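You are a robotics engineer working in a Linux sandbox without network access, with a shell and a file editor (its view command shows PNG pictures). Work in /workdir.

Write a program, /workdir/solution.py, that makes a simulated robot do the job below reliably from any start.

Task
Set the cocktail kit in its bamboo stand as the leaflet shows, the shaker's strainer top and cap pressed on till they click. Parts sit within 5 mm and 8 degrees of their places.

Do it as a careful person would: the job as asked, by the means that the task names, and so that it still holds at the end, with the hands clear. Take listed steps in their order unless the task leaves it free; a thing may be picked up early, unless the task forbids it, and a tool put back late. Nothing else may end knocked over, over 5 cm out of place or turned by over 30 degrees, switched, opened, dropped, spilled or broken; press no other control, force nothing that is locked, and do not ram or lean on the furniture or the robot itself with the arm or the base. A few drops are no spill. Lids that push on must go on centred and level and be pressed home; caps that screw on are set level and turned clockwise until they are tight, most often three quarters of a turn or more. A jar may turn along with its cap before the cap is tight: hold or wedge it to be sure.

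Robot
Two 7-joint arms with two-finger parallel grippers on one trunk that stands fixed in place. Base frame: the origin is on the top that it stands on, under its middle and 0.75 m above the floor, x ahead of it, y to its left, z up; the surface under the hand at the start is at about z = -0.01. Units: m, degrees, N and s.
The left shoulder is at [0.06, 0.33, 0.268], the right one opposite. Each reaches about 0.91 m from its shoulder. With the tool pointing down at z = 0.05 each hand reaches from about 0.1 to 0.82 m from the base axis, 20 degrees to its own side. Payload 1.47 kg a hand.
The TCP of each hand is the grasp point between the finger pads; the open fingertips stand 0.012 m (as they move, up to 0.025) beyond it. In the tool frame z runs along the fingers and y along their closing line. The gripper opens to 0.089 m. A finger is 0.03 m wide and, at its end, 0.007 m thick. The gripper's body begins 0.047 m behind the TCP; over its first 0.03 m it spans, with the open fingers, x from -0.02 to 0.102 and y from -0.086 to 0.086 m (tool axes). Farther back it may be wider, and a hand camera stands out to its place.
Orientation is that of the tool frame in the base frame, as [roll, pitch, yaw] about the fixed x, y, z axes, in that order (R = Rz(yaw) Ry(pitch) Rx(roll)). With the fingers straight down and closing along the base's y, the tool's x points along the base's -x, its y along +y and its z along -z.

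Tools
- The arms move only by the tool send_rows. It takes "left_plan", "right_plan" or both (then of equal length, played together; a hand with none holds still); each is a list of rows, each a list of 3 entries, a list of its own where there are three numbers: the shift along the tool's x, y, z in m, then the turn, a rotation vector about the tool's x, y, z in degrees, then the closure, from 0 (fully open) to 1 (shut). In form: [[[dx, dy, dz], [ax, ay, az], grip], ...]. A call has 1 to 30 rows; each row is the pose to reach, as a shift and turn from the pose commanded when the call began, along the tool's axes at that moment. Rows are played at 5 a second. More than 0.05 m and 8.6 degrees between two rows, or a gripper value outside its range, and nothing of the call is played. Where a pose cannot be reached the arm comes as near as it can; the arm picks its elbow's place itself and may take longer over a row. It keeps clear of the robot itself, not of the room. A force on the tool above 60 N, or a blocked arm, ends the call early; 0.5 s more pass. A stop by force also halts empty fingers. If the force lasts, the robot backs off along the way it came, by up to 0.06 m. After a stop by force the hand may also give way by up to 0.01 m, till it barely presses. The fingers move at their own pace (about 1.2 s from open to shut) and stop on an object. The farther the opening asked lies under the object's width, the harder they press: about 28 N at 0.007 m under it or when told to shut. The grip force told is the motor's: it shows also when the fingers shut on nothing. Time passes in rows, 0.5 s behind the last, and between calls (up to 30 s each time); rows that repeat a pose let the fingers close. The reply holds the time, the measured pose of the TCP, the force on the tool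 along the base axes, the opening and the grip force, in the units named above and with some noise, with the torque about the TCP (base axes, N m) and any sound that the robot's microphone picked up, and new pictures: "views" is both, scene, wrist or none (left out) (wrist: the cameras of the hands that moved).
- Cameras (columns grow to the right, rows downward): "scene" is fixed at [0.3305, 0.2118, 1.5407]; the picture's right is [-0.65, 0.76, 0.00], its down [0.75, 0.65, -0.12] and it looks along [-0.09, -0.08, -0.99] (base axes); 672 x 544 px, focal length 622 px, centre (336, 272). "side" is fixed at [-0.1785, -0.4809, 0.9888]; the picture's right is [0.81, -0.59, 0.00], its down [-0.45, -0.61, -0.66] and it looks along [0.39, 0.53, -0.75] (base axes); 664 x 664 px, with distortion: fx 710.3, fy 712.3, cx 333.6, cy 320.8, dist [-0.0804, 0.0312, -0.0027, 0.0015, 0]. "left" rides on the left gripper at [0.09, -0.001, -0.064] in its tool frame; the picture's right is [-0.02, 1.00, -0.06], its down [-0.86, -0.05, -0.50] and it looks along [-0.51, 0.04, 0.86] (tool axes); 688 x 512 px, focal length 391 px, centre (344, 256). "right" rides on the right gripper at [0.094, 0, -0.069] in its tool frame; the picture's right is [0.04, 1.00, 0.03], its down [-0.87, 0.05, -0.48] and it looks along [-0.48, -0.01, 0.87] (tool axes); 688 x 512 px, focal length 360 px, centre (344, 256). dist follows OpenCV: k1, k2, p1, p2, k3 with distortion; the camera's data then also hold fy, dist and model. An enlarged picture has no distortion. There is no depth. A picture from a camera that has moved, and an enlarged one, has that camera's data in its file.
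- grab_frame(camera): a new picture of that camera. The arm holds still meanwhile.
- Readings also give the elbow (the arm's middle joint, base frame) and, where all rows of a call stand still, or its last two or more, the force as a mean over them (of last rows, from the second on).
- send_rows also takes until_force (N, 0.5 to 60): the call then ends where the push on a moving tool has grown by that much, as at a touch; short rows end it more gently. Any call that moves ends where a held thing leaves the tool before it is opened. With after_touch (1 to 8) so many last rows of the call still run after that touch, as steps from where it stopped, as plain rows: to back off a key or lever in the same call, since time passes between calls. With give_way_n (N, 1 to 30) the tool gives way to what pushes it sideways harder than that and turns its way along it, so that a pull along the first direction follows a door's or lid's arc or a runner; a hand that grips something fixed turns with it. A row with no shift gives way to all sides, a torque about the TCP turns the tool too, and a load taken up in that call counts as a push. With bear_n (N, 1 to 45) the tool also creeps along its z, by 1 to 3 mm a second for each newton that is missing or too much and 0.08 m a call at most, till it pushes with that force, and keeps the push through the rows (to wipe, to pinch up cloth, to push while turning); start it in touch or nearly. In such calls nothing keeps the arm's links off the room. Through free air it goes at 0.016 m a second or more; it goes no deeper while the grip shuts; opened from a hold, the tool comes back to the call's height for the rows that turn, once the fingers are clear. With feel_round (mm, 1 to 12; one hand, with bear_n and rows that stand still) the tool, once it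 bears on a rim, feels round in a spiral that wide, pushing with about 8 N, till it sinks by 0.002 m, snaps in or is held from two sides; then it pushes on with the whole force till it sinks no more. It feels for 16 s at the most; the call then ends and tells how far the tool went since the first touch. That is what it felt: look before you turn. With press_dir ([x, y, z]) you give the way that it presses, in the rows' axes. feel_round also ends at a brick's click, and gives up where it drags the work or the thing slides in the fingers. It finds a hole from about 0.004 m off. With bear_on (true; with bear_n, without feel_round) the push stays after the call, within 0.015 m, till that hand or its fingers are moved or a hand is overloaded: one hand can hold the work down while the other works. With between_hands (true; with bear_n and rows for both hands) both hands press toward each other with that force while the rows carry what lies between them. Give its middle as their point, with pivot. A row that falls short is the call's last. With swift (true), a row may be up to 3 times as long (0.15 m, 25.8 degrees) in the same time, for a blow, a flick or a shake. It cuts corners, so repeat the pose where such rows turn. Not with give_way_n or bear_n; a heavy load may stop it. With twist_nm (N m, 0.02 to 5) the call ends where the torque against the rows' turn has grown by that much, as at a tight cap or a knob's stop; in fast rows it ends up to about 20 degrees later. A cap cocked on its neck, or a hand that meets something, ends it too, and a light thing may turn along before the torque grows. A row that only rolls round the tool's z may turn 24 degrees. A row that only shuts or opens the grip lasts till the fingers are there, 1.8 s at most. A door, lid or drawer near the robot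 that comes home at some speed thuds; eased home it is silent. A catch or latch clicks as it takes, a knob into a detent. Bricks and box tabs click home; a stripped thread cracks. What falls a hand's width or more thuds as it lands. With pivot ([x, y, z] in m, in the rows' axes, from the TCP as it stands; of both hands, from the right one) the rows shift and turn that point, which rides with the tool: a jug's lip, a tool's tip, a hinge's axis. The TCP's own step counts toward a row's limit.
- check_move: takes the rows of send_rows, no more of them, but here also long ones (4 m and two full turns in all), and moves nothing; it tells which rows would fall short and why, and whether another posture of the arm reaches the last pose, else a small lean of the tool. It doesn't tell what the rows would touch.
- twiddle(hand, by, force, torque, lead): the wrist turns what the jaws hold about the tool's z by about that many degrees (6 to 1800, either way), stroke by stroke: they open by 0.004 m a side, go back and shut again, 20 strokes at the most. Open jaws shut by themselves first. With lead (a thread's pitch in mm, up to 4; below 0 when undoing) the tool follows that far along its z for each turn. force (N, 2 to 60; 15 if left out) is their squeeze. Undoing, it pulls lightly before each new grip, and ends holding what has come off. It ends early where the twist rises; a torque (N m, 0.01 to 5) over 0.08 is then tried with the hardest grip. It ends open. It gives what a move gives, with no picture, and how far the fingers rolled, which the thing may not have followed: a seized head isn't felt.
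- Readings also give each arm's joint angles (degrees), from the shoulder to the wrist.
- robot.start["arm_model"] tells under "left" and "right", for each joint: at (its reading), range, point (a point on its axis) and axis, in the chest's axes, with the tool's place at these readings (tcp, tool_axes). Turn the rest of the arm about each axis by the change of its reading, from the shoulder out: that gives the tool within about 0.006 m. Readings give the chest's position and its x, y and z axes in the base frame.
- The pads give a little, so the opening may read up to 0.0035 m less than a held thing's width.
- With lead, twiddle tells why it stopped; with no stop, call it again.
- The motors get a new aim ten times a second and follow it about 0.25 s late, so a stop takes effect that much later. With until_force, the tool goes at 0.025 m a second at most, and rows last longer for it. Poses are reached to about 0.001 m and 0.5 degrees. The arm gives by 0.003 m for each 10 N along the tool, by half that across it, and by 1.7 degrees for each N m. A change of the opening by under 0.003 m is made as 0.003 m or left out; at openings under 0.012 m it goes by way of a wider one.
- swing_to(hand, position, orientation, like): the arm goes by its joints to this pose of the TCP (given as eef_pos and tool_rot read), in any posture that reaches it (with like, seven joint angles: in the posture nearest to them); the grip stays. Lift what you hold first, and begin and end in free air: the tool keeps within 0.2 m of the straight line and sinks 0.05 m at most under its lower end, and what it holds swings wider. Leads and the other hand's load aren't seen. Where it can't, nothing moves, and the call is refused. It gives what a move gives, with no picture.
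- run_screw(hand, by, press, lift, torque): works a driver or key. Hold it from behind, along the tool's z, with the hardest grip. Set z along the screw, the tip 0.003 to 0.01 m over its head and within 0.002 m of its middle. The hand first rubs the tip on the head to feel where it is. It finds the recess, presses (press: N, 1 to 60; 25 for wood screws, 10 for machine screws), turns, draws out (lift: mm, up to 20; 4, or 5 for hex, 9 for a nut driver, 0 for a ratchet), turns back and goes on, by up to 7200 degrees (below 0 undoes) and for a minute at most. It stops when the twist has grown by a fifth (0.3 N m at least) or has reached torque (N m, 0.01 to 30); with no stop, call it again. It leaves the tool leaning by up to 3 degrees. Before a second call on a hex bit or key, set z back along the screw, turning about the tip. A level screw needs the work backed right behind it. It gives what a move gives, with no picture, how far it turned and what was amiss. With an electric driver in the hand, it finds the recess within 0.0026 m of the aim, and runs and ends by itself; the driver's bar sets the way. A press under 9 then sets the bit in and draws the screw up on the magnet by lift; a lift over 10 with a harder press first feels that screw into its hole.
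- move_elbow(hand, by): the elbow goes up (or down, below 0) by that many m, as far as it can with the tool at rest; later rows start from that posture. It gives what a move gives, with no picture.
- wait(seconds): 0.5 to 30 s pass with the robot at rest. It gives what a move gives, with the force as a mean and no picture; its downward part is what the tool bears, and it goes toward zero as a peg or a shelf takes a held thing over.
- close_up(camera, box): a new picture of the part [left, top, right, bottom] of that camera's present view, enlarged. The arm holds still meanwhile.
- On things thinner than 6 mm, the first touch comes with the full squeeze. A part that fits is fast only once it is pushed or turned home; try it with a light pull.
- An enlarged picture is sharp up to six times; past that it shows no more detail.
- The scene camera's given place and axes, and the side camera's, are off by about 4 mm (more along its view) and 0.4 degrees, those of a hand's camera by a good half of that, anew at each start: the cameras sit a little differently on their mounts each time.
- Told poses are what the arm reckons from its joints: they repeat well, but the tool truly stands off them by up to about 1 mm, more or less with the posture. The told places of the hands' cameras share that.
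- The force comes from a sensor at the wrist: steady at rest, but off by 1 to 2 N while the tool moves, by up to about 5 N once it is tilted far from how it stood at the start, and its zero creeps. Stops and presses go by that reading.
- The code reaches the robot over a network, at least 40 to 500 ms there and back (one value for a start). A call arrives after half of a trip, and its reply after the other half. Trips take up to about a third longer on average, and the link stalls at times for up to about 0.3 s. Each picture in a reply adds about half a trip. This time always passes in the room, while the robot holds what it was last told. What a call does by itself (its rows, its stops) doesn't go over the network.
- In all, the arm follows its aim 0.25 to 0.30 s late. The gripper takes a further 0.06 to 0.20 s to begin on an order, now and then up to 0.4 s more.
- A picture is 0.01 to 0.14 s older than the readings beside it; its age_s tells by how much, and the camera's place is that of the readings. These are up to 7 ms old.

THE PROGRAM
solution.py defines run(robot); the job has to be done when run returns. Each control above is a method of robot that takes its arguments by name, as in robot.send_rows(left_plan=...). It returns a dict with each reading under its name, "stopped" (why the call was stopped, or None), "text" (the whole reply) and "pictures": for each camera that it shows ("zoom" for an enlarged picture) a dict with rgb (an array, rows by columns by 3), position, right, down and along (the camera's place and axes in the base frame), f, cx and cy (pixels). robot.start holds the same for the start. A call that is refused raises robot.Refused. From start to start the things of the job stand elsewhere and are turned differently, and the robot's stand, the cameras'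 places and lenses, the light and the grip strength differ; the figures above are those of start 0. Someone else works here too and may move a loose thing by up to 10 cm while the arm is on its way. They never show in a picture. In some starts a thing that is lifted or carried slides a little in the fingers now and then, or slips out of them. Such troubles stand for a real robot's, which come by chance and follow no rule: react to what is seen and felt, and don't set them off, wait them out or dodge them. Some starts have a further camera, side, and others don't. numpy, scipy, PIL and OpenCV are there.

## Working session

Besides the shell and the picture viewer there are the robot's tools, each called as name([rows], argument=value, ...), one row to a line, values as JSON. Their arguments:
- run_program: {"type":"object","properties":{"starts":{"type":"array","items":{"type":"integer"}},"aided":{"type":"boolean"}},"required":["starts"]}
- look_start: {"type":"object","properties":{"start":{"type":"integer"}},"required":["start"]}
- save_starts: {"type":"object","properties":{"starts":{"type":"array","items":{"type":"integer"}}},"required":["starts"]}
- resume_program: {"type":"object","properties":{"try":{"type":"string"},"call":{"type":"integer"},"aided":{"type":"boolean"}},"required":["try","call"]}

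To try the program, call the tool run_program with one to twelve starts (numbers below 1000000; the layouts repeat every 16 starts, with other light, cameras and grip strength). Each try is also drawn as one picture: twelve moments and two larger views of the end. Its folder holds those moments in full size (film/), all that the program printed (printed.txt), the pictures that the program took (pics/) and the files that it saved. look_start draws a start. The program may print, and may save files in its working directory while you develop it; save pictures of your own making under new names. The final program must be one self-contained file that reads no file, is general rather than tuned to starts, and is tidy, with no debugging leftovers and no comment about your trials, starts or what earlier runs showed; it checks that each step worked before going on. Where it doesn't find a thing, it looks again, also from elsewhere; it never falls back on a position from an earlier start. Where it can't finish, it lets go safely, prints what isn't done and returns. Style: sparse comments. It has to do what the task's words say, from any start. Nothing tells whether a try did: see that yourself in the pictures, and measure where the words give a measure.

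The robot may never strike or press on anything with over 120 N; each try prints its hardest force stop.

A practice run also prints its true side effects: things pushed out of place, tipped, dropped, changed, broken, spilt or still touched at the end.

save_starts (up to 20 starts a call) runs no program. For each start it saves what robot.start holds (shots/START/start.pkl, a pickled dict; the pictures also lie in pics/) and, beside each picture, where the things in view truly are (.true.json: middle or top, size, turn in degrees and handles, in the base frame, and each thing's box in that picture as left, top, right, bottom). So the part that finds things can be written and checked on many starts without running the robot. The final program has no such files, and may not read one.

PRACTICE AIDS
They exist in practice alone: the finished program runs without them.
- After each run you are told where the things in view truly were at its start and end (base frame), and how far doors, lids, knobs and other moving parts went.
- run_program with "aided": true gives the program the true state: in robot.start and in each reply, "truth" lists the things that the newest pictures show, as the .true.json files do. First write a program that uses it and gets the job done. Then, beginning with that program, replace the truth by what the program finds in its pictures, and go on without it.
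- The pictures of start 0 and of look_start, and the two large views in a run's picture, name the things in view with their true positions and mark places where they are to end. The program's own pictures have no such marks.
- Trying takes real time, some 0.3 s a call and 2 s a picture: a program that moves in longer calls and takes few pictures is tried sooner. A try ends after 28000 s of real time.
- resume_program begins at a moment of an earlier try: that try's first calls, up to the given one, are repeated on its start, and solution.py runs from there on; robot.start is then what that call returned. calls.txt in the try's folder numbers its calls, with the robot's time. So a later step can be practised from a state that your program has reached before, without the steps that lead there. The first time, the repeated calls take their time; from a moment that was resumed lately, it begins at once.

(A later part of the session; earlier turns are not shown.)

```bash
cd /workdir && cat src/k_scout.py src/j_work.py src/g_rig.py
```

```text
# ------------------------------------------------------ knowing the table

LOOSE = (TIN, TOP, JIGGER, STRAINER, OPENER, MUDDLER, SPOON, REST, CAP)
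PART_OF = {part.shape: part for part in PARTS}
CROSS = np.array([EX, EY, -EX, -EY])
DOUBT = 0.7 * MM


def is_seen(fit):
    return fit.trust > {REST: 0.36, TIN: 0.46, SPOON: 0.53}.get(fit.thing.shape, 0.5)


class Scout(Bench):
    """Finds the things on the table, and finds them again."""

    def survey(self):
        self.floor = -0.005
        self.unknown = [box((0.25, -1, 0), (1.5, 1, 0.31)), box((-0.5, -1, 0), (0.25, 1, 0.12))]
        for arm in self.arms.values():
            self.steer(arm, backed(arm.aim, 0, max(0.44 - arm.aim[2, 3], 0)))
        for arm in self.arms.values():
            self.park(arm)
        views = [self.rig.look(camera) for camera in self.rig.lenses]
        for attempt in range(4):
            self.find_table(views)
            views += self.overview(0.06 * attempt)
            self.find_table(views)
            for shape, step in ((STAND, 0.007), (LEAFLET, 0.012)):
                traces = Traces(views, self.things[TABLE].corners(), step)
                self.things.pop(shape, None)
                self.adopt([fit for scale in (0.93, 1, 1.07)
                            for fit in search(traces, shape.resting(self.floor, scale)[0], self.things, 0.002)])
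            if STAND in self.things and (LEAFLET in self.things or attempt):
                break
        else:
            raise Failed("the stand was not found")
        if LEAFLET in self.things:
            del self.unknown[0]
            self.unknown[0] = box((-0.5, -1, 0), (1.5, 1, 0.115))
        self.planner.settle(self.things[TABLE], self.obstacles())
        views += self.calibrate(views)
        del self.unknown[-len(SURROUNDINGS) - 1]
        self.find_loose(views, self.things[TABLE].corners())
        for shape in LOOSE:
            if shape not in self.things:
                self.find_loose(views + self.overview(0.08), self.things[TABLE].corners())

    def find_table(self, views):
        traces = Traces(views, np.array([(-0.6, -1.15), (1.25, 1.15)]), 0.02)
        for _, table in traces.guesses(TABLE.resting(self.floor, 1)[0]):
            if all(on_top_of(table, arm.base) for arm in self.arms.values()):
                note("table", table.middle, azimuth(table.pose[:3, 0]) / DEG)  #DEV
                self.things[TABLE] = table
                self.unknown[2:] = place_solids(table.pose, SURROUNDINGS, MM)
                return
        raise Failed("the table was not found")

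    def overview(self, scatter):
        """Pictures of the whole table."""
        spots = [(x, y, 0.02) for x in (-0.38, 0, 0.38) for y in (-0.13, 0.13)]
        spots = self.things[TABLE].point(spots + RANDOM.uniform(-1, 1, (6, 3)) * (scatter, scatter, 0))
        spots = spots[np.argsort(spots[:, 1])]
        views = []
        for arm, own in zip(self.arms.values(), (spots[3:], spots[2::-1])):
            self.park(self.mate(arm))
            for spot in own:
                if self.watch(arm, spot + 0.08 * CROSS, lambda d: -8 * d[2], distances=(0.5,), tilts=(8, 20, 30, 45),
                              without=tuple(self.things)):
                    views.append(self.rig.look(arm.hand))
        self.park(self.arms["right"])
        return views + [self.rig.look(camera) for camera in self.rig.fixed if scatter]

    def look_round(self, points, frame_points, distances):
        """Pictures of some points from the fixed cameras and, by each hand, from two sides."""
        views, sides = [], []
        for arm in self.arms.values():
            self.park(self.mate(arm))
            for _ in range(2):
                if self.watch(arm, points, lambda d: sum(3 * d @ side for side in sides) + RANDOM.uniform(0, 0.3),
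                              distances=distances, tilts=(20, 35)):
                    views.append(self.rig.look(arm.hand, frame_points))
                    sides.append(unit(self.rig.camera(arm.hand)[:3, 3] - points.mean(0)) * (1, 1, 0))
        self.park(self.arms["right"])
        return list(filter(None, views + [self.rig.look(camera, frame_points) for camera in self.rig.fixed]))

    def calibrate(self, far_views):
        """Measures the stand and the cameras' errors against each other; gives the new views."""
        stand, views = self.things[STAND], []
        marks = stand.point([(x, y, 0.052) for x in (-0.12, 0, 0.12) for y in (-0.04, 0.04)])
        for _ in range(3):
            views += self.look_round(marks, stand.corners(0.015), (0.3, 0.38))
            stand = Fit(stand, best_views(views + far_views, stand, self.room(STAND)),
                        on_table(0.003, DEG, 0.004, scale=0.02), doubt=0.002).thing
            if result := calibrate(stand, views + far_views):
                self.things[STAND], self.floor = result[0], result[0].pose[2, 3]
                self.things[TABLE].pose[2, 3] = self.floor
                self.rig.fixes.update(result[1])
                for view in views + far_views:
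                    view.pose = view.told @ self.rig.fixes[view.camera]
                return views
        raise Failed("the stand could not be measured")

    def adopt(self, fits):
        best = best_fit(fits)
        note("found", [f"{fit.thing.shape.name} {fit.score:.2f}/{fit.trust:.2f}+{fit.bonus:.2f} {np.round(fit.thing.middle * 1e3)} {fit.thing.pose[2, 1:3].round(1)}" for fit in sorted(fits, key=lambda fit: -fit.trust - fit.bonus)[:2]])  #DEV
        if best and is_seen(best):
            self.things[best.thing.shape] = best.thing

    def find_loose(self, views, area, fallen=None):
        """Looks for each thing whose place is not known; the fallen one may lie at any angle."""
        traces = Traces(views, area, 0.003, [self.things[shape] for shape in (STAND, LEAFLET) if shape in self.things])
        for shape in LOOSE:
            if shape not in self.things:
                fits = self.fits_in_cradle(views) if shape is REST else self.fits_in_place(PART_OF[shape], views, DOUBT)
                for k, resting in enumerate(shape.resting(self.floor, self.things[STAND].scale)):
                    for fit in search(traces, resting, self.things, DOUBT):
                        fit.bonus = 0.04 * (k == 0)
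                        fits.append(fit)
                self.adopt(fits + (self.fits_anyhow(shape, views, area) if shape is fallen else []))

    def fits_anyhow(self, shape, views, area):
        """Fits of a part that leans on something, or lies on the stand or across the rest."""
        scale, room = self.things[STAND].scale, self.room(REST)
        hiding = [thing for each, thing in self.things.items() if each not in (TABLE, STAND, REST)]
        traces = Traces(views, area, 0.004, hiding, self.things[STAND].solids() + self.things[TABLE].solids())
        guesses = [guess for level in (0, 0.01, STAND_TOP * scale) for thing in shape.leaning(self.floor + level, scale)
                   for guess in traces.guesses(thing)[:4]]
        tried, fits = [], []
        for _, guess in sorted(guesses, key=lambda guess: -guess[0]):
            if len(tried) < 24 and sum(norm(guess.middle - spot) < 0.03 for spot in tried) < 8 and has_room(guess, self.things):
                tried.append(guess.middle)
                seeing = best_views(views, guess, room)
                for reach in (0.005, 0.002):
                    fit = Fit(guess, seeing, anyhow(guess, reach), room=room, doubt=DOUBT)
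                    guess, fit.bonus = fit.thing, -0.05
                fits += [fit] * has_room(guess, self.things)
        return fits

    def fits_in_cradle(self, views):
        """Fits of the tool rest with the muddler in its cradle; the tools hide its ends."""
        fits = []
        if muddler := self.things.get(MUDDLER):
            along = heading(azimuth(muddler.pose[:3, 2]))
            for sign, slide in itertools.product((1, -1), (-0.016, 0, 0.016)):
                T = upright(muddler.middle * (1, 1, 0) + along * slide + EZ * self.floor, azimuth(along) + sign * 90 * DEG)
                guess = Thing(REST, T @ pose(EX * CRADLE * muddler.scale), muddler.scale)
                ways = freedom([along * 0.005, EZ * MM], [EZ * 2 * DEG])
                fits.append(Fit(guess, best_views(views, guess, self.room()), ways, muddler.middle, 8, self.room(), DOUBT))
                fits[-1].bonus = 0.12
        return fits

    def fits_in_place(self, part, views, doubt=0.0):
        """Fits of a part in its opening, from home to barely in."""
        fits = []
        if base := self.things.get(part.base):
            room, seated = self.room(part.shape), part.seated(base)
            ways = on_table(MM, 0 if part.shape.turned else 6 * DEG, 2.5 * MM, 1.5 * DEG)
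            views, mouth = best_views(views, seated, room), part.above(base, 0)[:3, 3]
            for rise in np.arange(0, part.depth * base.scale, 0.007):
                fits.append(Fit(seated.at(shifted(seated.pose, EZ * rise)), views, ways, mouth, room=room, doubt=doubt))
                fits[-1].bonus = 0.04 * (rise == 0)
        return fits

    def sits(self, part):
        """Whether the part was last seen in its place."""
        if part.shape not in self.things or part.base not in self.things:
            return False
        thing, seated = self.things[part.shape], part.seated(self.things[part.base])
        return gap(thing.pose, seated.pose)[0] < 0.0045 and between(thing.pose[:3, 2], seated.pose[:3, 2]) < 6 * DEG

    def review(self, views):
        """Follows the stand if it was moved, and forgets the things that are no longer where they were."""
        stand, settled = self.things[STAND], [part.shape for part in PARTS if self.sits(part)]
        for shape in (STAND, *LOOSE):
            if (thing := self.things.get(shape)) and shape not in settled:
                room = self.room(shape)
                fit = Fit(thing, best_views(views, thing, room), on_table(0.002, DEG), room=room, doubt=DOUBT)
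                if fit.share > 0.5 and fit.score < (0.3 if shape is REST else 0.45):
                    note("lost", shape.name, fit.score)  #DEV
                    del self.things[shape]
                elif is_seen(fit) and gap(fit.thing.pose, thing.pose)[0] > 0.0015:
                    self.things[shape] = fit.thing
        if STAND not in self.things:
            traces = Traces(views, stand.corners(0.15), 0.005)
            self.adopt(search(traces, STAND.resting(self.floor, stand.scale)[0], {}, DOUBT))
        new = self.things.get(STAND, stand)
        self.things[STAND] = stand.at(upright((*new.pose[:2, 3], self.floor), azimuth(new.pose[:3, 0])))
        for shape in settled:
            self.things[shape].pose = self.things[STAND].pose @ inverse(stand.pose) @ self.things[shape].pose

    def look_again(self, near, fallen=None):
        """Brings what is known round a place up to date."""
        near = vec(*near[:2], self.floor)
        views = self.look_round(near + 0.07 * CROSS + 0.055 * EZ, near + 0.25 * CROSS, (0.38,))
        self.review(views)
        self.find_loose(views, near + 0.3 * CROSS, fallen)
        keep("again", views, *(thing for shape, thing in self.things.items() if shape in LOOSE))  #DEV

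    def refind(self, shape, near):
        if near is not None:
            self.look_again(near, shape)
        for scatter in (0.03, 0.1):
            if shape not in self.things:
                views = self.overview(scatter)
                self.review(views)
                self.find_loose(views, self.things[TABLE].corners(), shape)
        if shape not in self.things:
            raise Missing("it was not found")


# ---------------------------------------------------- moving and looking

LOOK_GAPS = vec(0.04, 0.04, 0.04, 0.035)


def looking_at(arm, point, direction, distance, roll):
    """The tool pose that shows the point from this direction, above the fingers in the picture."""
    camera = frame(point + direction * distance, -direction, np.cross(EZ, direction))
    return camera @ pose(rotation=turn(EZ * roll) @ turn(EX * -8 * DEG)) @ inverse(arm.mount)


class Bench:
    """The robot among the things that it knows of."""

    def __init__(self, robot):
        self.rig = Rig(robot)
        self.arms = self.rig.arms
        self.planner = Planner(self.arms)
        self.things = {}
        self.unknown = []
        self.floor = 0.0

    def mate(self, arm):
        return self.arms[other(arm.hand)]

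    def room(self, *without, extra=()):
        things = [thing for shape, thing in self.things.items() if shape not in (TABLE, *without)] + list(extra)
        return Room(self.floor, [solid for thing in things for solid in thing.solids()])

    def obstacles(self, *without):
        things = [thing for shape, thing in self.things.items() if shape not in (TABLE, *without)]
        return Room(self.floor, [solid for thing in things for solid in thing.solids()] + self.unknown)

    def steer(self, arm, *goals):
        """Moves a hand straight through the goals, as far as its joints allow."""
        q, poses = arm.q, []
        for T in (T for a, b in zip((arm.aim, *goals), goals) for T in line(a, b, 0.02, 7 * DEG)):
            (q,), (reached,) = arm.solve(T, q)
            if not reached or arm.slack(q) < min(JOINT_SLACK / 2, arm.slack(arm.q)):
                break
            poses.append(T)
        if poses:
            self.rig.rows(arm, poses)

    def travel(self, arm, goal):
        """Swings the arm to a posture round everything in the way."""
        refusals = 0
        for _ in range(14):
            path = find_path(arm, goal, self.obstacles(), self.mate(arm).bulk(), detour=refusals > 1)
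            if path is None:
                break
            stops = [q for a, b in zip([arm.q] + path, path) for q in short_swings(arm, a, b)]
            if refusals % 2:
                stops.insert(0, (arm.q + stops[0]) / 2)
            try:
                if all(self.rig.swing(arm, q) for q in stops) or np.allclose(arm.aim, arm.forward(goal)):
                    return
            except Refusal:
                note("refused")  #DEV
                refusals += 1
        raise Blocked(f"the {arm.hand} arm found no way")

    def park(self, arm):
        for posture in self.planner.parks[arm.hand]:
            try:
                return self.travel(arm, posture)
            except Blocked:
                continue

    def enter(self, way):
        """Takes an arm to the beginning of its way, with the other arm out of it."""
        arm, mate = way.arm, self.mate(way.arm)
        try:
            swept = arm.bulk(np.vstack([np.linspace(arm.q, way.postures[0], 8)[2:], way.postures[2::2]]))
            if ball_gap(mate.bulk()[len(mate.column):], swept) < (0.03 if len(arm.load) else 0.15):
                self.travel(mate, way.park)
            self.travel(arm, way.postures[0])
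        except Blocked:
            self.park(arm)
            self.travel(mate, way.park)
            self.travel(arm, way.postures[0])
        if np.abs(arm.q - way.postures[0]).max() > 8 * DEG and not self.can_follow(arm, way.track, way.room):
            raise Blocked(f"the {arm.hand} arm came in another posture")

    def can_follow(self, arm, track, room):
        return bool(follow(arm, [track], room, self.mate(arm).bulk(), start=arm.q))

    def watch(self, arm, points, prefer, avoid=NO_BALLS, distances=(0.24, 0.34), tilts=(35, 50, 65), without=()):
        """Takes a hand's camera to where it sees the points; prefer prices the direction that it looks from."""
        room, middle = self.obstacles(), points.mean(0)
        others = np.vstack([self.mate(arm).bulk(), avoid])
        screens, sight_room = np.vstack([MAST, avoid if len(avoid) else others]), self.room(*without)
        spots = []
        for bearing, tilt, distance in itertools.product(np.arange(16) * 22.5 * DEG, np.radians(tilts), distances):
            direction = math.cos(tilt) * EZ + math.sin(tilt) * heading(bearing)
            eye = middle + direction * distance
            share = (sight_room.shows(eye, points) & ~screened(eye, points, screens)).mean()
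            if share > 0.5:
                spots.append((prefer(direction) + 8 * (1 - share) + 4 * distance, direction, distance))
        spots.sort(key=lambda spot: spot[0])
        best = []
        for i in range(0, len(spots), 16):
            if best and spots[i][0] + 0.8 > best[0][0]:
                break
            options = [(cost, looking_at(arm, middle, direction, distance, roll))
                       for cost, direction, distance in spots[i:i + 16] for roll in np.arange(6) * 60 * DEG]
            ways = follow(arm, [[T] for _, T in options], room, others, tries=3, entry=LOOK_GAPS)
            best = sorted(best + [(cost + options[k][0], q[0]) for cost, k, q in ways], key=lambda way: way[0])
        for _, q in best[:12:4]:
            try:
                self.travel(arm, q)
                self.rig.wait(0.5)
                return True
            except Blocked:
                continue
        return False

    def look_at_stand(self, points, near, extra=()):
        """Two views of the points, each camera corrected so that the stand is seen where it is."""
        stand, room = self.things[STAND], self.room(STAND, extra=extra)
        ways = freedom(np.eye(3) * 1.2 * MM, np.eye(3) * 0.25 * DEG)
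        patch = near * (1, 1, 0) + EZ * stand.point(EZ * STAND_TOP)[2] + 0.055 * np.array([EX, EY, -EX, -EY])
        views = []
        for camera in (*HANDS, *self.rig.fixed):
            if len(views) < 2 and (view := self.rig.look(camera, np.vstack([points, patch]))):
                fit = Fit(stand, [view], ways, near, room=room)
                note("  anchor", view.camera, fit.score, fit.share, fit.steps)  #DEV
                if fit.score > 0.55:
                    view.pose = stand.pose @ inverse(fit.thing.pose) @ view.pose
                    views.append(view)
        if not views:
            raise Shifted("the stand is not where it was")
        return views


# --------------------------------------------------------------- the robot

def lost_touch(reply):
    return "left the tool" in (reply["stopped"] or "")


class Rig:
    """The robot's controls, in poses of the base frame."""

    def __init__(self, robot):
        self.robot = robot
        self.arms = {hand: Arm(robot.start, hand) for hand in HANDS}
        self.lenses = dict(robot.start["pictures"])
        self.fixed = [camera for camera in self.lenses if camera not in HANDS]
        self.fixes = {camera: np.eye(4) for camera in self.lenses}
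        self.snapped = False

    def call(self, control, **arguments):
        try:
            reply = getattr(self.robot, control)(**arguments)
        except self.robot.Refused as refusal:
            raise Refusal(f"{control} was refused: {refusal}") from None
        self.snapped |= bool(re.search(r"heard:.*(snap|click)", reply["text"]))
        for hand, arm in self.arms.items():
            if hand + "_eef_pos" in reply:
                arm.pose = read_pose(reply, hand)
                arm.q = np.radians(reply[hand + "_joint angles"])
                arm.width = reply[hand + "_width"]
                arm.force = vec(*reply[hand + "_ft_force"])
                if gap(arm.aim, arm.pose)[0] > 0.006 + 0.001 * norm(arm.force):
                    arm.aim = arm.pose
        for arm in self.arms.values():
            if len(arm.load) and arm.width < arm.opening + 0.0012:
                arm.aim, arm.load = arm.pose, NO_BALLS
                raise Failed("it slipped out of the fingers")
        return reply

    def rows(self, arm, poses, **options):
        """Plays the poses as rows; gives the last reply."""
        closure = float(np.clip(1 - arm.opening / OPEN, 0, 1))
        for i in range(0, len(poses), 30):
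            steps = [inverse(arm.aim) @ T for T in poses[i:i + 30]]
            plan = [[step[:3, 3].tolist(), (turn_of(step[:3, :3]) / DEG).tolist(), closure] for step in steps]
            reply = self.call("send_rows", **{arm.hand + "_plan": plan}, **options)
            if lost_touch(reply):
                arm.aim = arm.pose
                return self.glide(arm, poses[-1], step=0.01, **options)
            if reply["stopped"]:
                passed = [T for a, b in zip([arm.aim] + poses[i:], poses[i:i + 30]) for T in line(a, b, 2e-4, 0.002)]
                arm.aim = min(passed, key=lambda T: np.dot(gap(T, arm.pose), (1, 0.05)))
                if gap(arm.aim, arm.pose)[0] > 0.004:
                    arm.aim = arm.pose
                break
            arm.aim = poses[i:i + 30][-1]
        return reply

    def glide(self, arm, *goals, step=0.025, **options):
        poses, last = [], arm.aim
        for goal in goals:
            poses += line(last, goal, step, 7 * DEG)
            last = goal
        return self.rows(arm, poses, **options)

    def set_opening(self, arm, opening):
        arm.opening = min(opening, OPEN)
        return self.rows(arm, [arm.aim] * 2)

    def swing(self, arm, q):
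        """Swings to a posture; tells whether the arm came near it."""
        goal = arm.forward(q)[0]
        if np.abs(arm.q - q).max() < 8 * DEG and sum(gap(arm.aim, goal)) < 0.002:
            return True
        angles = Rotation.from_matrix(goal[:3, :3]).as_euler("xyz", degrees=True)
        reply = self.call("swing_to", hand=arm.hand, position=goal[:3, 3].tolist(),
                          orientation=angles.tolist(), like=np.degrees(q).tolist())
        arm.aim = arm.pose if reply["stopped"] else goal
        if reply["stopped"] and not lost_touch(reply):
            raise Blocked(f"the {arm.hand} arm was {reply['stopped']}")
        return not reply["stopped"] and np.abs(arm.q - q).max() < 8 * DEG

    def wait(self, seconds):
        self.call("wait", seconds=seconds)

    def camera(self, name):
        """Where a camera now is, as it is told."""
        if name in self.arms:
            return self.arms[name].pose @ self.arms[name].mount
        return camera_pose(self.lenses[name])

    def screens(self):
        return np.vstack([MAST] + [arm.balls() for arm in self.arms.values()])

    def look(self, name, points=None):
        """A new picture, enlarged round the points if any are given; None if they are out of sight."""
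        window = None if points is None else self.window(name, points)
        if window is None and points is not None:
            return None
        height, width = self.lenses[name]["rgb"].shape[:2]
        if window is None or window[2] - window[0] > 0.88 * width or window[3] - window[1] > 0.88 * height:
            picture = self.call("grab_frame", camera=name)["pictures"][name]
        else:
            picture = self.call("close_up", camera=name, box=window)["pictures"]["zoom"]
        return View(name, picture, self.fixes[name], self.screens())

    def window(self, name, points):
        lens = self.lenses[name]
        size = vec(*lens["rgb"].shape[1::-1])
        local = apply(inverse(self.camera(name) @ self.fixes[name]), points)
        local = local[local[:, 2] > 0.02]
        if not len(local):
            return None
        flat = local[:, :2] / local[:, 2:]
        if lens.get("dist") is not None:
            r2 = np.minimum((flat ** 2).sum(1, keepdims=True), 1)
            flat = flat * (1 + lens["dist"][0] * r2 + lens["dist"][1] * r2 ** 2)
        pixels = vec(lens["cx"], lens["cy"]) + lens["f"] * flat
        low, high = np.maximum(pixels.min(0), 0), np.minimum(pixels.max(0), size)
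        if (high - low < 4).any():
            return None
        half = np.maximum(high - low, size / 6) / 2
        middle = np.clip((low + high) / 2, half, size - half)
        return [int(v) for v in (*(middle - half), *(middle + half))]
```

```bash
cd /workdir && cat src/h_plan.py src/i_find.py; cat build.py exp/e5.py
```

```text
# ------------------------------------------------------- grasps and places

class Grip:
    """Where the pads may close on a part: heights along it, its width there and a price.

    sides are the directions that the hand may come from; reach is how far short of the point the pads lie.
    """

    def __init__(self, heights, width, cost=0.0, sides=None, offset=0.0, reach=0.0):
        self.points = [vec(0, offset, height) * MM for height in heights]
        self.width, self.cost, self.sides, self.reach = width * MM, cost, sides, reach * MM


class Part:
    """Where a part goes and how it may be gripped, in mm at scale 1.

    mouth is the middle of the opening that takes it, on its base; depth is how far it sinks from there;
    turns is the number of turns about its axis that look alike.
    """

    def __init__(self, shape, base, mouth, depth, turns, grips):
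        self.shape, self.base, self.name = shape, base, shape.name
        self.mouth, self.depth, self.turns, self.grips = vec(*mouth) * MM, depth * MM, turns, grips

    def above(self, base, height):
        """The part's pose at this height over the mouth."""
        return base.pose @ pose(self.mouth * base.scale + EZ * height)

    def offset(self, thing, base):
        """Where the thing's foot is, from the mouth."""
        return apply(inverse(self.above(base, 0)), thing.pose[:3, 3])

    def seated(self, base):
        return Thing(self.shape, self.above(base, -self.depth * base.scale), base.scale)


ROUND = 16
BY_EDGES, BY_FACES = (-EY, EY), (EX, -EX)
PARTS = (
    Part(TIN, STAND, (-95, 0, 48), 30, ROUND, [Grip([105], 59.2), Grip([70], 57, 1.5), Grip([12], 50.5, 1.5)]),
    Part(TOP, TIN, (0, 0, 105), 8.4, ROUND, [Grip([46], 32.6), Grip([8], 63, 1.5)]),
    Part(CAP, TOP, (0, 0, 52), 14, ROUND, [Grip([18, 8], 38.5)]),
    Part(JIGGER, STAND, (-22, -25.5, 48), 14, ROUND, [Grip([88], 41.8), Grip([37.5], 25, 1), Grip([0], 33.8, 1.5)]),
    Part(MUDDLER, STAND, (-22, 30, 48), 38, ROUND, [Grip([105, 95, 85, 128], 19)]),
    Part(SPOON, STAND, (30, 30, 48), 38, 1, [Grip([126, 118, 110, 102, 94, 145], 5.2), Grip([30], 6.9, 1.5)]),
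    Part(STRAINER, STAND, (95, 30, 48), 38, 1,
         [Grip([74, 69, 64, 59], 15, 0, BY_EDGES), Grip([124], 12.5, 0, BY_FACES, -5, 26),
          Grip([124], 69, 3.5, BY_EDGES, -6)]),
    Part(OPENER, STAND, (72, -28, 48), 38, 2,
         [Grip([100, 90, 80, 70, 148], 38, 0, BY_EDGES), Grip([150], 2.5, 0, BY_FACES)]),
)
FINGERTIPS = Grip([0], 4, reach=18)
SPARE = 0.018
PARKS = np.radians([(a, b, 0, c, 0, c - b, -60) for a, b, c in
                    ((-50, -35, 80), (0, -40, 75), (65, -30, 85), (-150, -15, 95))])
ENTRY_GAPS = vec(0.015, 0.012, 0.03, 0.02)


class Grasp:
    """A tool pose in a part's own frame."""

    def __init__(self, grip, k, scale, side, slant, flip, corner=0.0, edge=0.0):
        self.point, self.width = grip.points[k] * scale, grip.width * scale
        z = -math.cos(slant) * EZ - math.sin(slant) * side
        x = flip * (math.cos(slant) * side - math.sin(slant) * EZ)
        on_pad = vec(0.015 * corner * edge, 0, fingertip(self.width) - 0.018 * (1 - edge) + grip.reach * scale)
        self.pose = frame(self.point, z, x) @ pose(-on_pad)
        self.cost = grip.cost + 0.06 * k + 3 * edge ** 4
        self.opening = min(self.width + SPARE, OPEN)
        self.widths = [self.width + 0.006, self.opening]
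        self.scrapes = edge == 1

    def load(self, thing):
        """Balls round the thing, in the tool's frame."""
        balls = []
        for P, half, radius in thing.at(inverse(self.pose)).solids():
            girth = math.hypot(*half[:2]) + radius
            end = EZ * max(half[2] - 0.4 * girth, 0)
            balls.append(place_balls(P, beads(-end, end, 1.1 * girth, 1 if girth > 0.01 else 3)))
        return np.vstack(balls)


class Way:
    """Postures that take an arm to a pose and away, with a posture for the other arm to wait in."""

    def __init__(self, cost, arm, grasp, T, postures, park, room):
        self.cost, self.arm, self.grasp, self.pose = cost, arm, grasp, T
        self.postures, self.park, self.room = postures, park, room
        self.track = arm.forward(postures)


def spins(T, count):
    return np.array([T @ upright((0, 0, 0), 2 * math.pi * k / count) for k in range(count)])


def hand_clear(arm, poses, room, widths, need=0.0015):
    return room.clearance(place_balls(poses, arm.hand_balls(widths))) > need


def grasps_at_rest(arm, part, thing, room):
    """Each way to grip the thing where it lies, with the tool poses at which the hand has room."""
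    up = thing.pose[2, :3]
    standing = abs(up[2]) > 0.9
    stances = spins(thing.pose, part.turns if standing else 1)
    found = []
    for grip, slant, flip in itertools.product(part.grips, np.arange(0, 181, 15) * DEG, (1, -1)):
        if standing:
            sides = grip.sides or [heading(a) for a in np.arange(0, 2 * math.pi / part.turns, 45 * DEG)]
        else:
            sides = [side for side in grip.sides or [heading(azimuth(up))] if side @ up > 0.3]
        for side, k in itertools.product(sides, range(len(grip.points))):
            x, _, z = up @ Grasp(grip, k, thing.scale, side, slant, flip).pose[:3, :3]
            if z > 0.05 or flip < 0 and math.sin(slant) < 0.1:
                continue
            corner = 0.0 if standing else np.clip(-1.7 * x, -1, 1)
            options = [Grasp(grip, k, thing.scale, side, slant, flip, corner, edge) for edge in np.arange(0, 0.8, 0.06)]
            poses = np.array([stances @ grasp.pose for grasp in options])
            clear = hand_clear(arm, poses, room, options[0].widths)
            if not clear.any() and z < -0.98 and not standing:
                options = [Grasp(grip, k, thing.scale, side, slant, flip, 0.0, 1.0)]
                poses = np.array([stances @ options[0].pose @ pose(-0.002 * EZ)])
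                clear = hand_clear(arm, poses, room, options[0].widths)
            if clear.any():
                i = clear.any(1).argmax()
                options[i].cost += 1.5 * slant if standing else abs(slant - 45 * DEG) + 0.8 * (flip < 0)
                found.append((options[i], poses[i, clear[i]]))
    return sorted(found, key=lambda each: each[0].cost)


def grasps_in_air(arm, part, scale):
    """The ways to take a part over from the other hand."""
    room = Room(-1, Thing(part.shape, np.eye(4), scale).solids())
    found = []
    for grip, slant, flip in itertools.product(part.grips, np.arange(0, 61, 15) * DEG, (1, -1)):
        k = int(np.argmax([point[2] for point in grip.points]))
        for side in grip.sides or [heading(a) for a in np.arange(8) * 45 * DEG]:
            grasp = Grasp(grip, k, scale, side, slant, flip)
            grasp.cost += slant
            if (flip > 0 or slant) and hand_clear(arm, grasp.pose, room, grasp.widths, 0.001):
                found.append(grasp)
    return sorted(found, key=lambda grasp: grasp.cost)


def backed(T, distance, rise=0.0):
    return shifted(T, EZ * rise - T[:3, 2] * distance)


def pick_track(T):
    return [backed(T, 0.05, 0.06), backed(T, 0.04), T, backed(T, 0, 0.05), backed(T, 0, 0.1)]


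def place_track(T, depth):
    return [backed(T, 0, depth + 0.08), backed(T, 0, depth + 0.04), backed(T, 0, depth), backed(T, 0, depth / 2),
            T, backed(T, 0.03), backed(T, 0.055), backed(T, 0.06, 0.04)]


class Planner:
    """Finds arms, grasps and postures for a part."""

    def __init__(self, arms):
        self.arms = arms
        self.parks = dict.fromkeys(arms, PARKS)
        self.table, self.tried = None, []

    def settle(self, table, room):
        self.table = table
        for hand, arm in self.arms.items():
            self.parks[hand] = PARKS[arm.gaps(PARKS, room, NO_BALLS)[:, :3].min(1) > 0.015]

    def park_for(self, arm, postures, load=NO_BALLS):
        """A posture in which the other arm is clear of these postures."""
        mate, bulk = self.arms[other(arm.hand)], arm.bulk(postures, load)
        parks = sorted(self.parks[mate.hand], key=lambda park: joint_distance(park, mate.q) > 0.3)
        return next((park for park in parks if ball_gap(mate.balls(park)[len(mate.column):], bulk) > 0.03), None)

    def best_way(self, arm, grasp, poses, tracks, room, load):
        tracks = np.array(tracks)
        free = np.flatnonzero(hand_clear(arm, tracks, room, grasp.widths).all(1))
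        if not len(free):
            return None
        ways = follow(arm, tracks[free], room, self.arms[other(arm.hand)].column, grasp.widths, load,
                      tries=max(5, 30 // len(free)), entry=ENTRY_GAPS)
        tight = 0.6 * ~hand_clear(arm, tracks[free], room, grasp.widths, 0.009 if len(load) else 0).all(1)
        tight += [sum(2 * (np.dot(gap(poses[i], T), (1, 0.03)) < 0.025) for T in self.tried) for i in free]
        for cost, i, postures in sorted(ways, key=lambda way: way[0] + tight[way[1]])[:12]:
            park = self.park_for(arm, postures, load)
            if park is not None:
                return Way(cost + tight[i], arm, grasp, poses[free[i]], postures, park, room)
        return None

    def pick(self, arm, grasp, poses, room):
        return self.best_way(arm, grasp, poses, [pick_track(T) for T in poses], room, NO_BALLS)

    def place(self, arm, grasp, part, goal, room):
        poses = spins(goal.pose, part.turns) @ grasp.pose
        tracks = [place_track(T, part.depth * goal.scale) for T in poses]
        return self.best_way(arm, grasp, poses, tracks, room, grasp.load(goal))

    def touch(self, grasp, strokes, room):
        """The best way for either hand to come down, follow one of these lists of poses and rise again."""
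        starts = [stroke[0] for stroke in strokes]
        tracks = [pick_track(stroke[0])[:2] + stroke + pick_track(stroke[-1])[3:] for stroke in strokes]
        ways = [way for arm in self.arms.values() if (way := self.best_way(arm, grasp, starts, tracks, room, NO_BALLS))]
        if not ways:
            raise Failed("no hand can get at it")
        return min(ways, key=lambda way: way.cost)

    def lay(self, arm, grasp, thing, room):
        """A way to set the thing down on a free patch of the table, leaning as little as the hand allows."""
        spots = self.table.point(RANDOM.uniform(-1, 1, (200, 3)) * (0.53, 0.28, 0))
        spots = spots[room.solid_distance(spots) > thing.shape.length / 2 + 0.015]
        spots = spots[np.argsort(np.linalg.norm(spots - arm.base - 0.35 * EX, axis=1))[:12]]
        for lean, resting in itertools.product(np.radians((0, 12, 25, 45)), thing.shape.resting(0, thing.scale)):
            poses = []
            for spot, sign in itertools.product(spots, (1, -1)):
                leaning = resting.at(pose(rotation=turn(EX * lean * sign)) @ resting.pose).set_on(room.floor)
                for roll in spins(leaning.pose, 8 if thing.shape.turned else 1):
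                    centred = shifted(roll, -leaning.middle * (1, 1, 0))
                    poses.append(upright(spot * (1, 1, 0), RANDOM.uniform(0, 2 * math.pi)) @ centred @ grasp.pose)
            tracks = [place_track(T, 0.01) for T in poses]
            if way := self.best_way(arm, grasp, np.array(poses), tracks, room, grasp.load(thing)):
                return way
        raise Failed("found no place to put it down")

    def handover(self, giver, given, taken, thing, room):
        """Ways for both arms to one pose of the thing in mid-air, or None."""
        taker = self.arms[other(giver.hand)]
        hands = [place_balls(np.array([backed(grasp.pose, d) for d in (0, 0.02, 0.04)]), arm.hand_balls(grasp.widths))
                 for arm, grasp in ((giver, given), (taker, taken))]
        if ball_gap(hands[0].reshape(-1, 4), hands[1].reshape(-1, 4)) < 0.012:
            return None
        spots = RANDOM.uniform((0.25, -0.12, 0.22), (0.55, 0.12, 0.48), (1500, 3))
        meets = np.array([pose(spot - R @ taken.point, R)
                          for spot, R in zip(spots, Rotation.random(len(spots), RANDOM).as_matrix())])
        ease = sum((meets @ grasp.pose)[:, :3, 2] @ unit(vec(0.3, 0, -0.15) - arm.base)
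                   for arm, grasp in ((giver, given), (taker, taken)))
        meets = meets[np.argsort(-ease)[:80]]
        gives = follow(giver, [[backed(T, d) for d in (0, 0.04, 0.08, 0.12)] for T in meets @ given.pose],
                       room, taker.column, given.widths, given.load(thing), tries=3)
        takes = follow(taker, [[backed(T, d) for d in (0.12, 0.08, 0.04, 0)] for T in meets @ taken.pose],
                       room, giver.column, taken.widths, NO_BALLS, tries=3)
        spots = np.abs(apply(inverse(self.table.pose), (meets @ taken.pose)[:, :3, 3]))
        risk = np.maximum(spots - (0.45, 0.2, 0.28), 0) @ (6, 6, 4)
        pairs = sorted(((a[0] + b[0] + risk[a[1]], a[1], a[2], b[2]) for a in gives for b in takes if a[1] == b[1]),
                       key=lambda pair: pair[0])
        for cost, i, giving, taking in pairs[:20]:
            park = self.park_for(giver, giving, given.load(thing))
            apart = min(ball_gap(giver.shape(giving)[0], taker.balls(taking[-1])).min(),
                        ball_gap(taker.shape(taking)[0], giver.balls(giving[0])).min())
            if park is not None and apart > 0.04:
                return (Way(cost / 2, giver, given, meets[i] @ given.pose, giving, park, room),
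                        Way(cost / 2, taker, taken, meets[i] @ taken.pose, taking, None, room))
        return None

    def takeovers(self, arm, part, goal, room):
        """Ways for this arm to place the part after taking it over, the best first."""
        ways = []
        for grasp in grasps_in_air(arm, part, goal.scale):
            if len(ways) < 14:
                ways += filter(None, [self.place(arm, grasp, part, goal, room)])
        return sorted(ways, key=lambda way: way.cost + way.grasp.cost)

    def transfer(self, part, thing, goal, room_with, room_without):
        """The best way to pick the thing up, and the other hand's grasp if it has to take it over.

        Where no grasp leads to its place, gives one with which it can be laid down anew; where there is none, None.
        """
        picks, direct = [], []
        for grasp, poses in grasps_at_rest(self.arms["right"], part, thing, room_with):
            if direct and grasp.cost + 1.3 > min(direct)[0]:
                break
            for arm in self.arms.values():
                pick = self.pick(arm, grasp, poses, room_with)
                place = pick and self.place(arm, grasp, part, goal, room_without)
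                picks += filter(None, [pick])
                if place:
                    direct.append((grasp.cost + pick.cost + place.cost, len(picks) - 1))
        best, index = min(direct, default=(math.inf, None))
        note("direct", best)  #DEV
        if best > HANDOVER_COST + 2:
            picks_by_cost = sorted(picks, key=lambda way: way.cost + way.grasp.cost)
            pairs = [(pick.cost + pick.grasp.cost + place.cost + place.grasp.cost, pick, place)
                     for hand, arm in self.arms.items() for place in self.takeovers(arm, part, goal, room_without)
                     for pick in picks_by_cost if pick.arm is not arm]
            for cost, pick, place in sorted(pairs, key=lambda pair: pair[0]):
                if cost + HANDOVER_COST < best and self.handover(pick.arm, pick.grasp, place.grasp, thing, room_without):
                    note("handover", cost)  #DEV
                    return pick, place.grasp
        if index is None:
            return min(picks, key=lambda way: way.cost + way.grasp.cost + 6 * way.grasp.pose[2, 2], default=None), None
        return picks[index], None


HANDOVER_COST = 1.8


# ---------------------------------------------------------- finding things

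BINS = 8
BOX_EDGES = np.array([(a, b) for a, b in itertools.combinations(SIGNS, 2) if a @ b == 1])


class Traces:
    """How well some views agree on level edges, by place and direction, on a grid over the table."""

    def __init__(self, views, area, step, hiding=(), boxes=()):
        self.low, self.step = area.min(0)[:2], step
        x, y = (np.arange(a, b, step) for a, b in zip(self.low, area.max(0)))
        self.cells = np.stack(np.broadcast_arrays(x[:, None], y, 0), -1)
        self.masks = {view: view.free.copy() for view in views if view.eye[2] > 0.2}
        for (view, mask), thing in itertools.product(self.masks.items(), hiding):
            outline = np.clip(view.project(thing.edges(view.eye)[0]), -1e4, 1e4)
            cv2.fillConvexPoly(mask, cv2.convexHull(outline.astype(np.int32)), 0)
        for (view, mask), (T, half, _) in itertools.product(self.masks.items(), boxes):
            cv2.polylines(mask, list(np.clip(view.project(apply(T, BOX_EDGES * half)), -1e4, 1e4).astype(np.int32)), False, 0)
        self.levels = {}

    def level(self, k):
        if k not in self.levels:
            total = np.zeros((BINS, *self.cells.shape[:2]), np.float32)
            witnesses = np.ones_like(total[0])
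            for view, mask in self.masks.items():
                pixels, runs, strength = view.edgels
                points, ahead = (view.on_level(p, k * self.step)[:, :2] for p in (pixels, pixels + runs))
                bins = np.floor(np.arctan2(*(ahead - points).T[::-1]) * BINS / math.pi).astype(int)
                i, j = np.round((points - self.low) / self.step).astype(int).T
                on = (i >= 0) & (j >= 0) & (i < total.shape[1]) & (j < total.shape[2])
                marks = np.zeros_like(total)
                marks[(bins[on, None] + (0, 1)) % BINS, i[on, None], j[on, None]] = strength[on, None]
                seen = sample(cv2.erode(mask, None, iterations=2), view.project(self.cells + k * self.step * EZ))
                witnesses += seen
                for sheet, mark in zip(total, marks):
                    wide = np.maximum(mark, 0.75 * cv2.dilate(mark, None))
                    sheet += seen * (wide - 0.7 * cv2.blur(wide, (15, 15)))
            self.levels[k] = total / witnesses
        return self.levels[k]

    def match(self, thing, yaws):
        """For each cell, how well the thing's outline fits with its middle there, and at which yaw."""
        points, tangents = thing.edges(thing.middle + vec(0.01, 0, 1))
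        flat = np.flatnonzero(np.abs(tangents[:, 2]) < 0.7)
        flat = flat[np.linspace(0, len(flat) - 1, 64).astype(int)]
        arms, angles = points[flat] - thing.middle, np.arctan2(tangents[flat, 1], tangents[flat, 0])
        sheets = [self.level(round(z / self.step)) for z in points[flat, 2]]
        rows, columns = self.cells.shape[:2]
        best, best_yaw = np.zeros((2, rows, columns), np.float32)
        for yaw in yaws:
            total = np.zeros_like(best)
            offsets = np.round(arms @ turn(EZ * yaw).T / self.step).astype(int)
            bins = np.round((angles + yaw) * BINS / math.pi).astype(int) % BINS
            for sheet, (i, j, _), b in zip(sheets, offsets, bins):
                if abs(i) < rows and abs(j) < columns:
                    total[max(-i, 0):rows - i, max(-j, 0):columns - j] += sheet[b, max(i, 0):rows + i, max(j, 0):columns + j]
            best_yaw[total > best] = yaw
            best = np.maximum(best, total)
        return best / len(flat), best_yaw

    def guesses(self, thing):
        """The likeliest places for a thing that rests as this one does, each with its merit."""
        turns = 1 if thing.is_round else math.ceil(4 * thing.radius / self.step)
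        merit, yaws = self.match(thing, np.arange(turns) * 2 * math.pi / turns)
        peaks = np.argwhere((merit == ndimage.maximum_filter(merit, 7)) & (merit > 0.05))
        centred = shifted(thing.pose, -thing.middle * (1, 1, 0))
        return [(merit[i, j], thing.at(upright(self.cells[i, j], yaws[i, j]) @ centred))
                for i, j in peaks[np.argsort(-merit[tuple(peaks.T)])[:200]]]


def best_views(views, thing, room, count=4):
    def worth(view):
        points = thing.edges(view.eye)[0][::6]
        return (view.shows(points) & room.shows(view.eye, points)).mean() ** 2 / view.pixel_size(thing.middle)

    return sorted(views, key=worth, reverse=True)[:count]


def on_top_of(table, points):
    return (np.abs(apply(inverse(table.pose), points)[..., :2]) < TABLE.corners[-1, :2]).all()


def has_room(thing, known):
    """Whether the thing would be on the table and not inside another one."""
    points = thing.edges(thing.middle + EZ)[0]
    if TABLE in known and not on_top_of(known[TABLE], points):
        return False
    room = Room(-1, [solid for shape in known if shape is not TABLE for solid in known[shape].solids()])
    return bool((room.solid_distance(np.vstack([points, (points + thing.middle) / 2]), 0.01) < 0).mean() < 0.15)


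def search(traces, thing, known, doubt, count=4):
    """The best fits of a thing that rests as this one does, anywhere on the traces' grid."""
    room = Room(-1, [solid for shape in known if shape not in (TABLE, REST) for solid in known[shape].solids()])
    ways = on_table(traces.step, 0 if thing.is_round else 1.5 * traces.step / thing.radius, 2 * doubt,
                    scale=0.03 * (doubt > MM))
    possible = ((merit, guess) for merit, guess in traces.guesses(thing) if has_room(guess, known))
    fits = []
    for merit, guess in itertools.islice(possible, count):
        if fits and merit < 0.7 * fits[0].merit:
            break
        fits.append(Fit(guess, best_views(traces.masks, guess, room), ways, room=room, doubt=doubt, starts=8))
        fits[-1].merit = merit
    return fits
#!/usr/bin/env python3
"""build.py [dev|final] [extra files...]: concatenates src into solution.py"""
import sys,glob,re
mode=sys.argv[1] if len(sys.argv)>1 else 'dev'
text=''.join(open(f).read() for f in sorted(glob.glob('/workdir/src/*.py')))
if mode=='final':
    text=''.join(l for l in text.splitlines(True) if '#DEV' not in l)
else:
    text+='\n\n'+open('/workdir/exp/devhooks.py').read()
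    for f in sys.argv[2:]: text+='\n\n'+open(f).read()
open('/workdir/solution.py','w').write(text)
compile(text,'solution.py','exec'); print(len(text.splitlines()),'lines')
_run=run
def run(robot):
    try: _run(Recorder(robot))
    except Exception: note(traceback.format_exc()); raise
```

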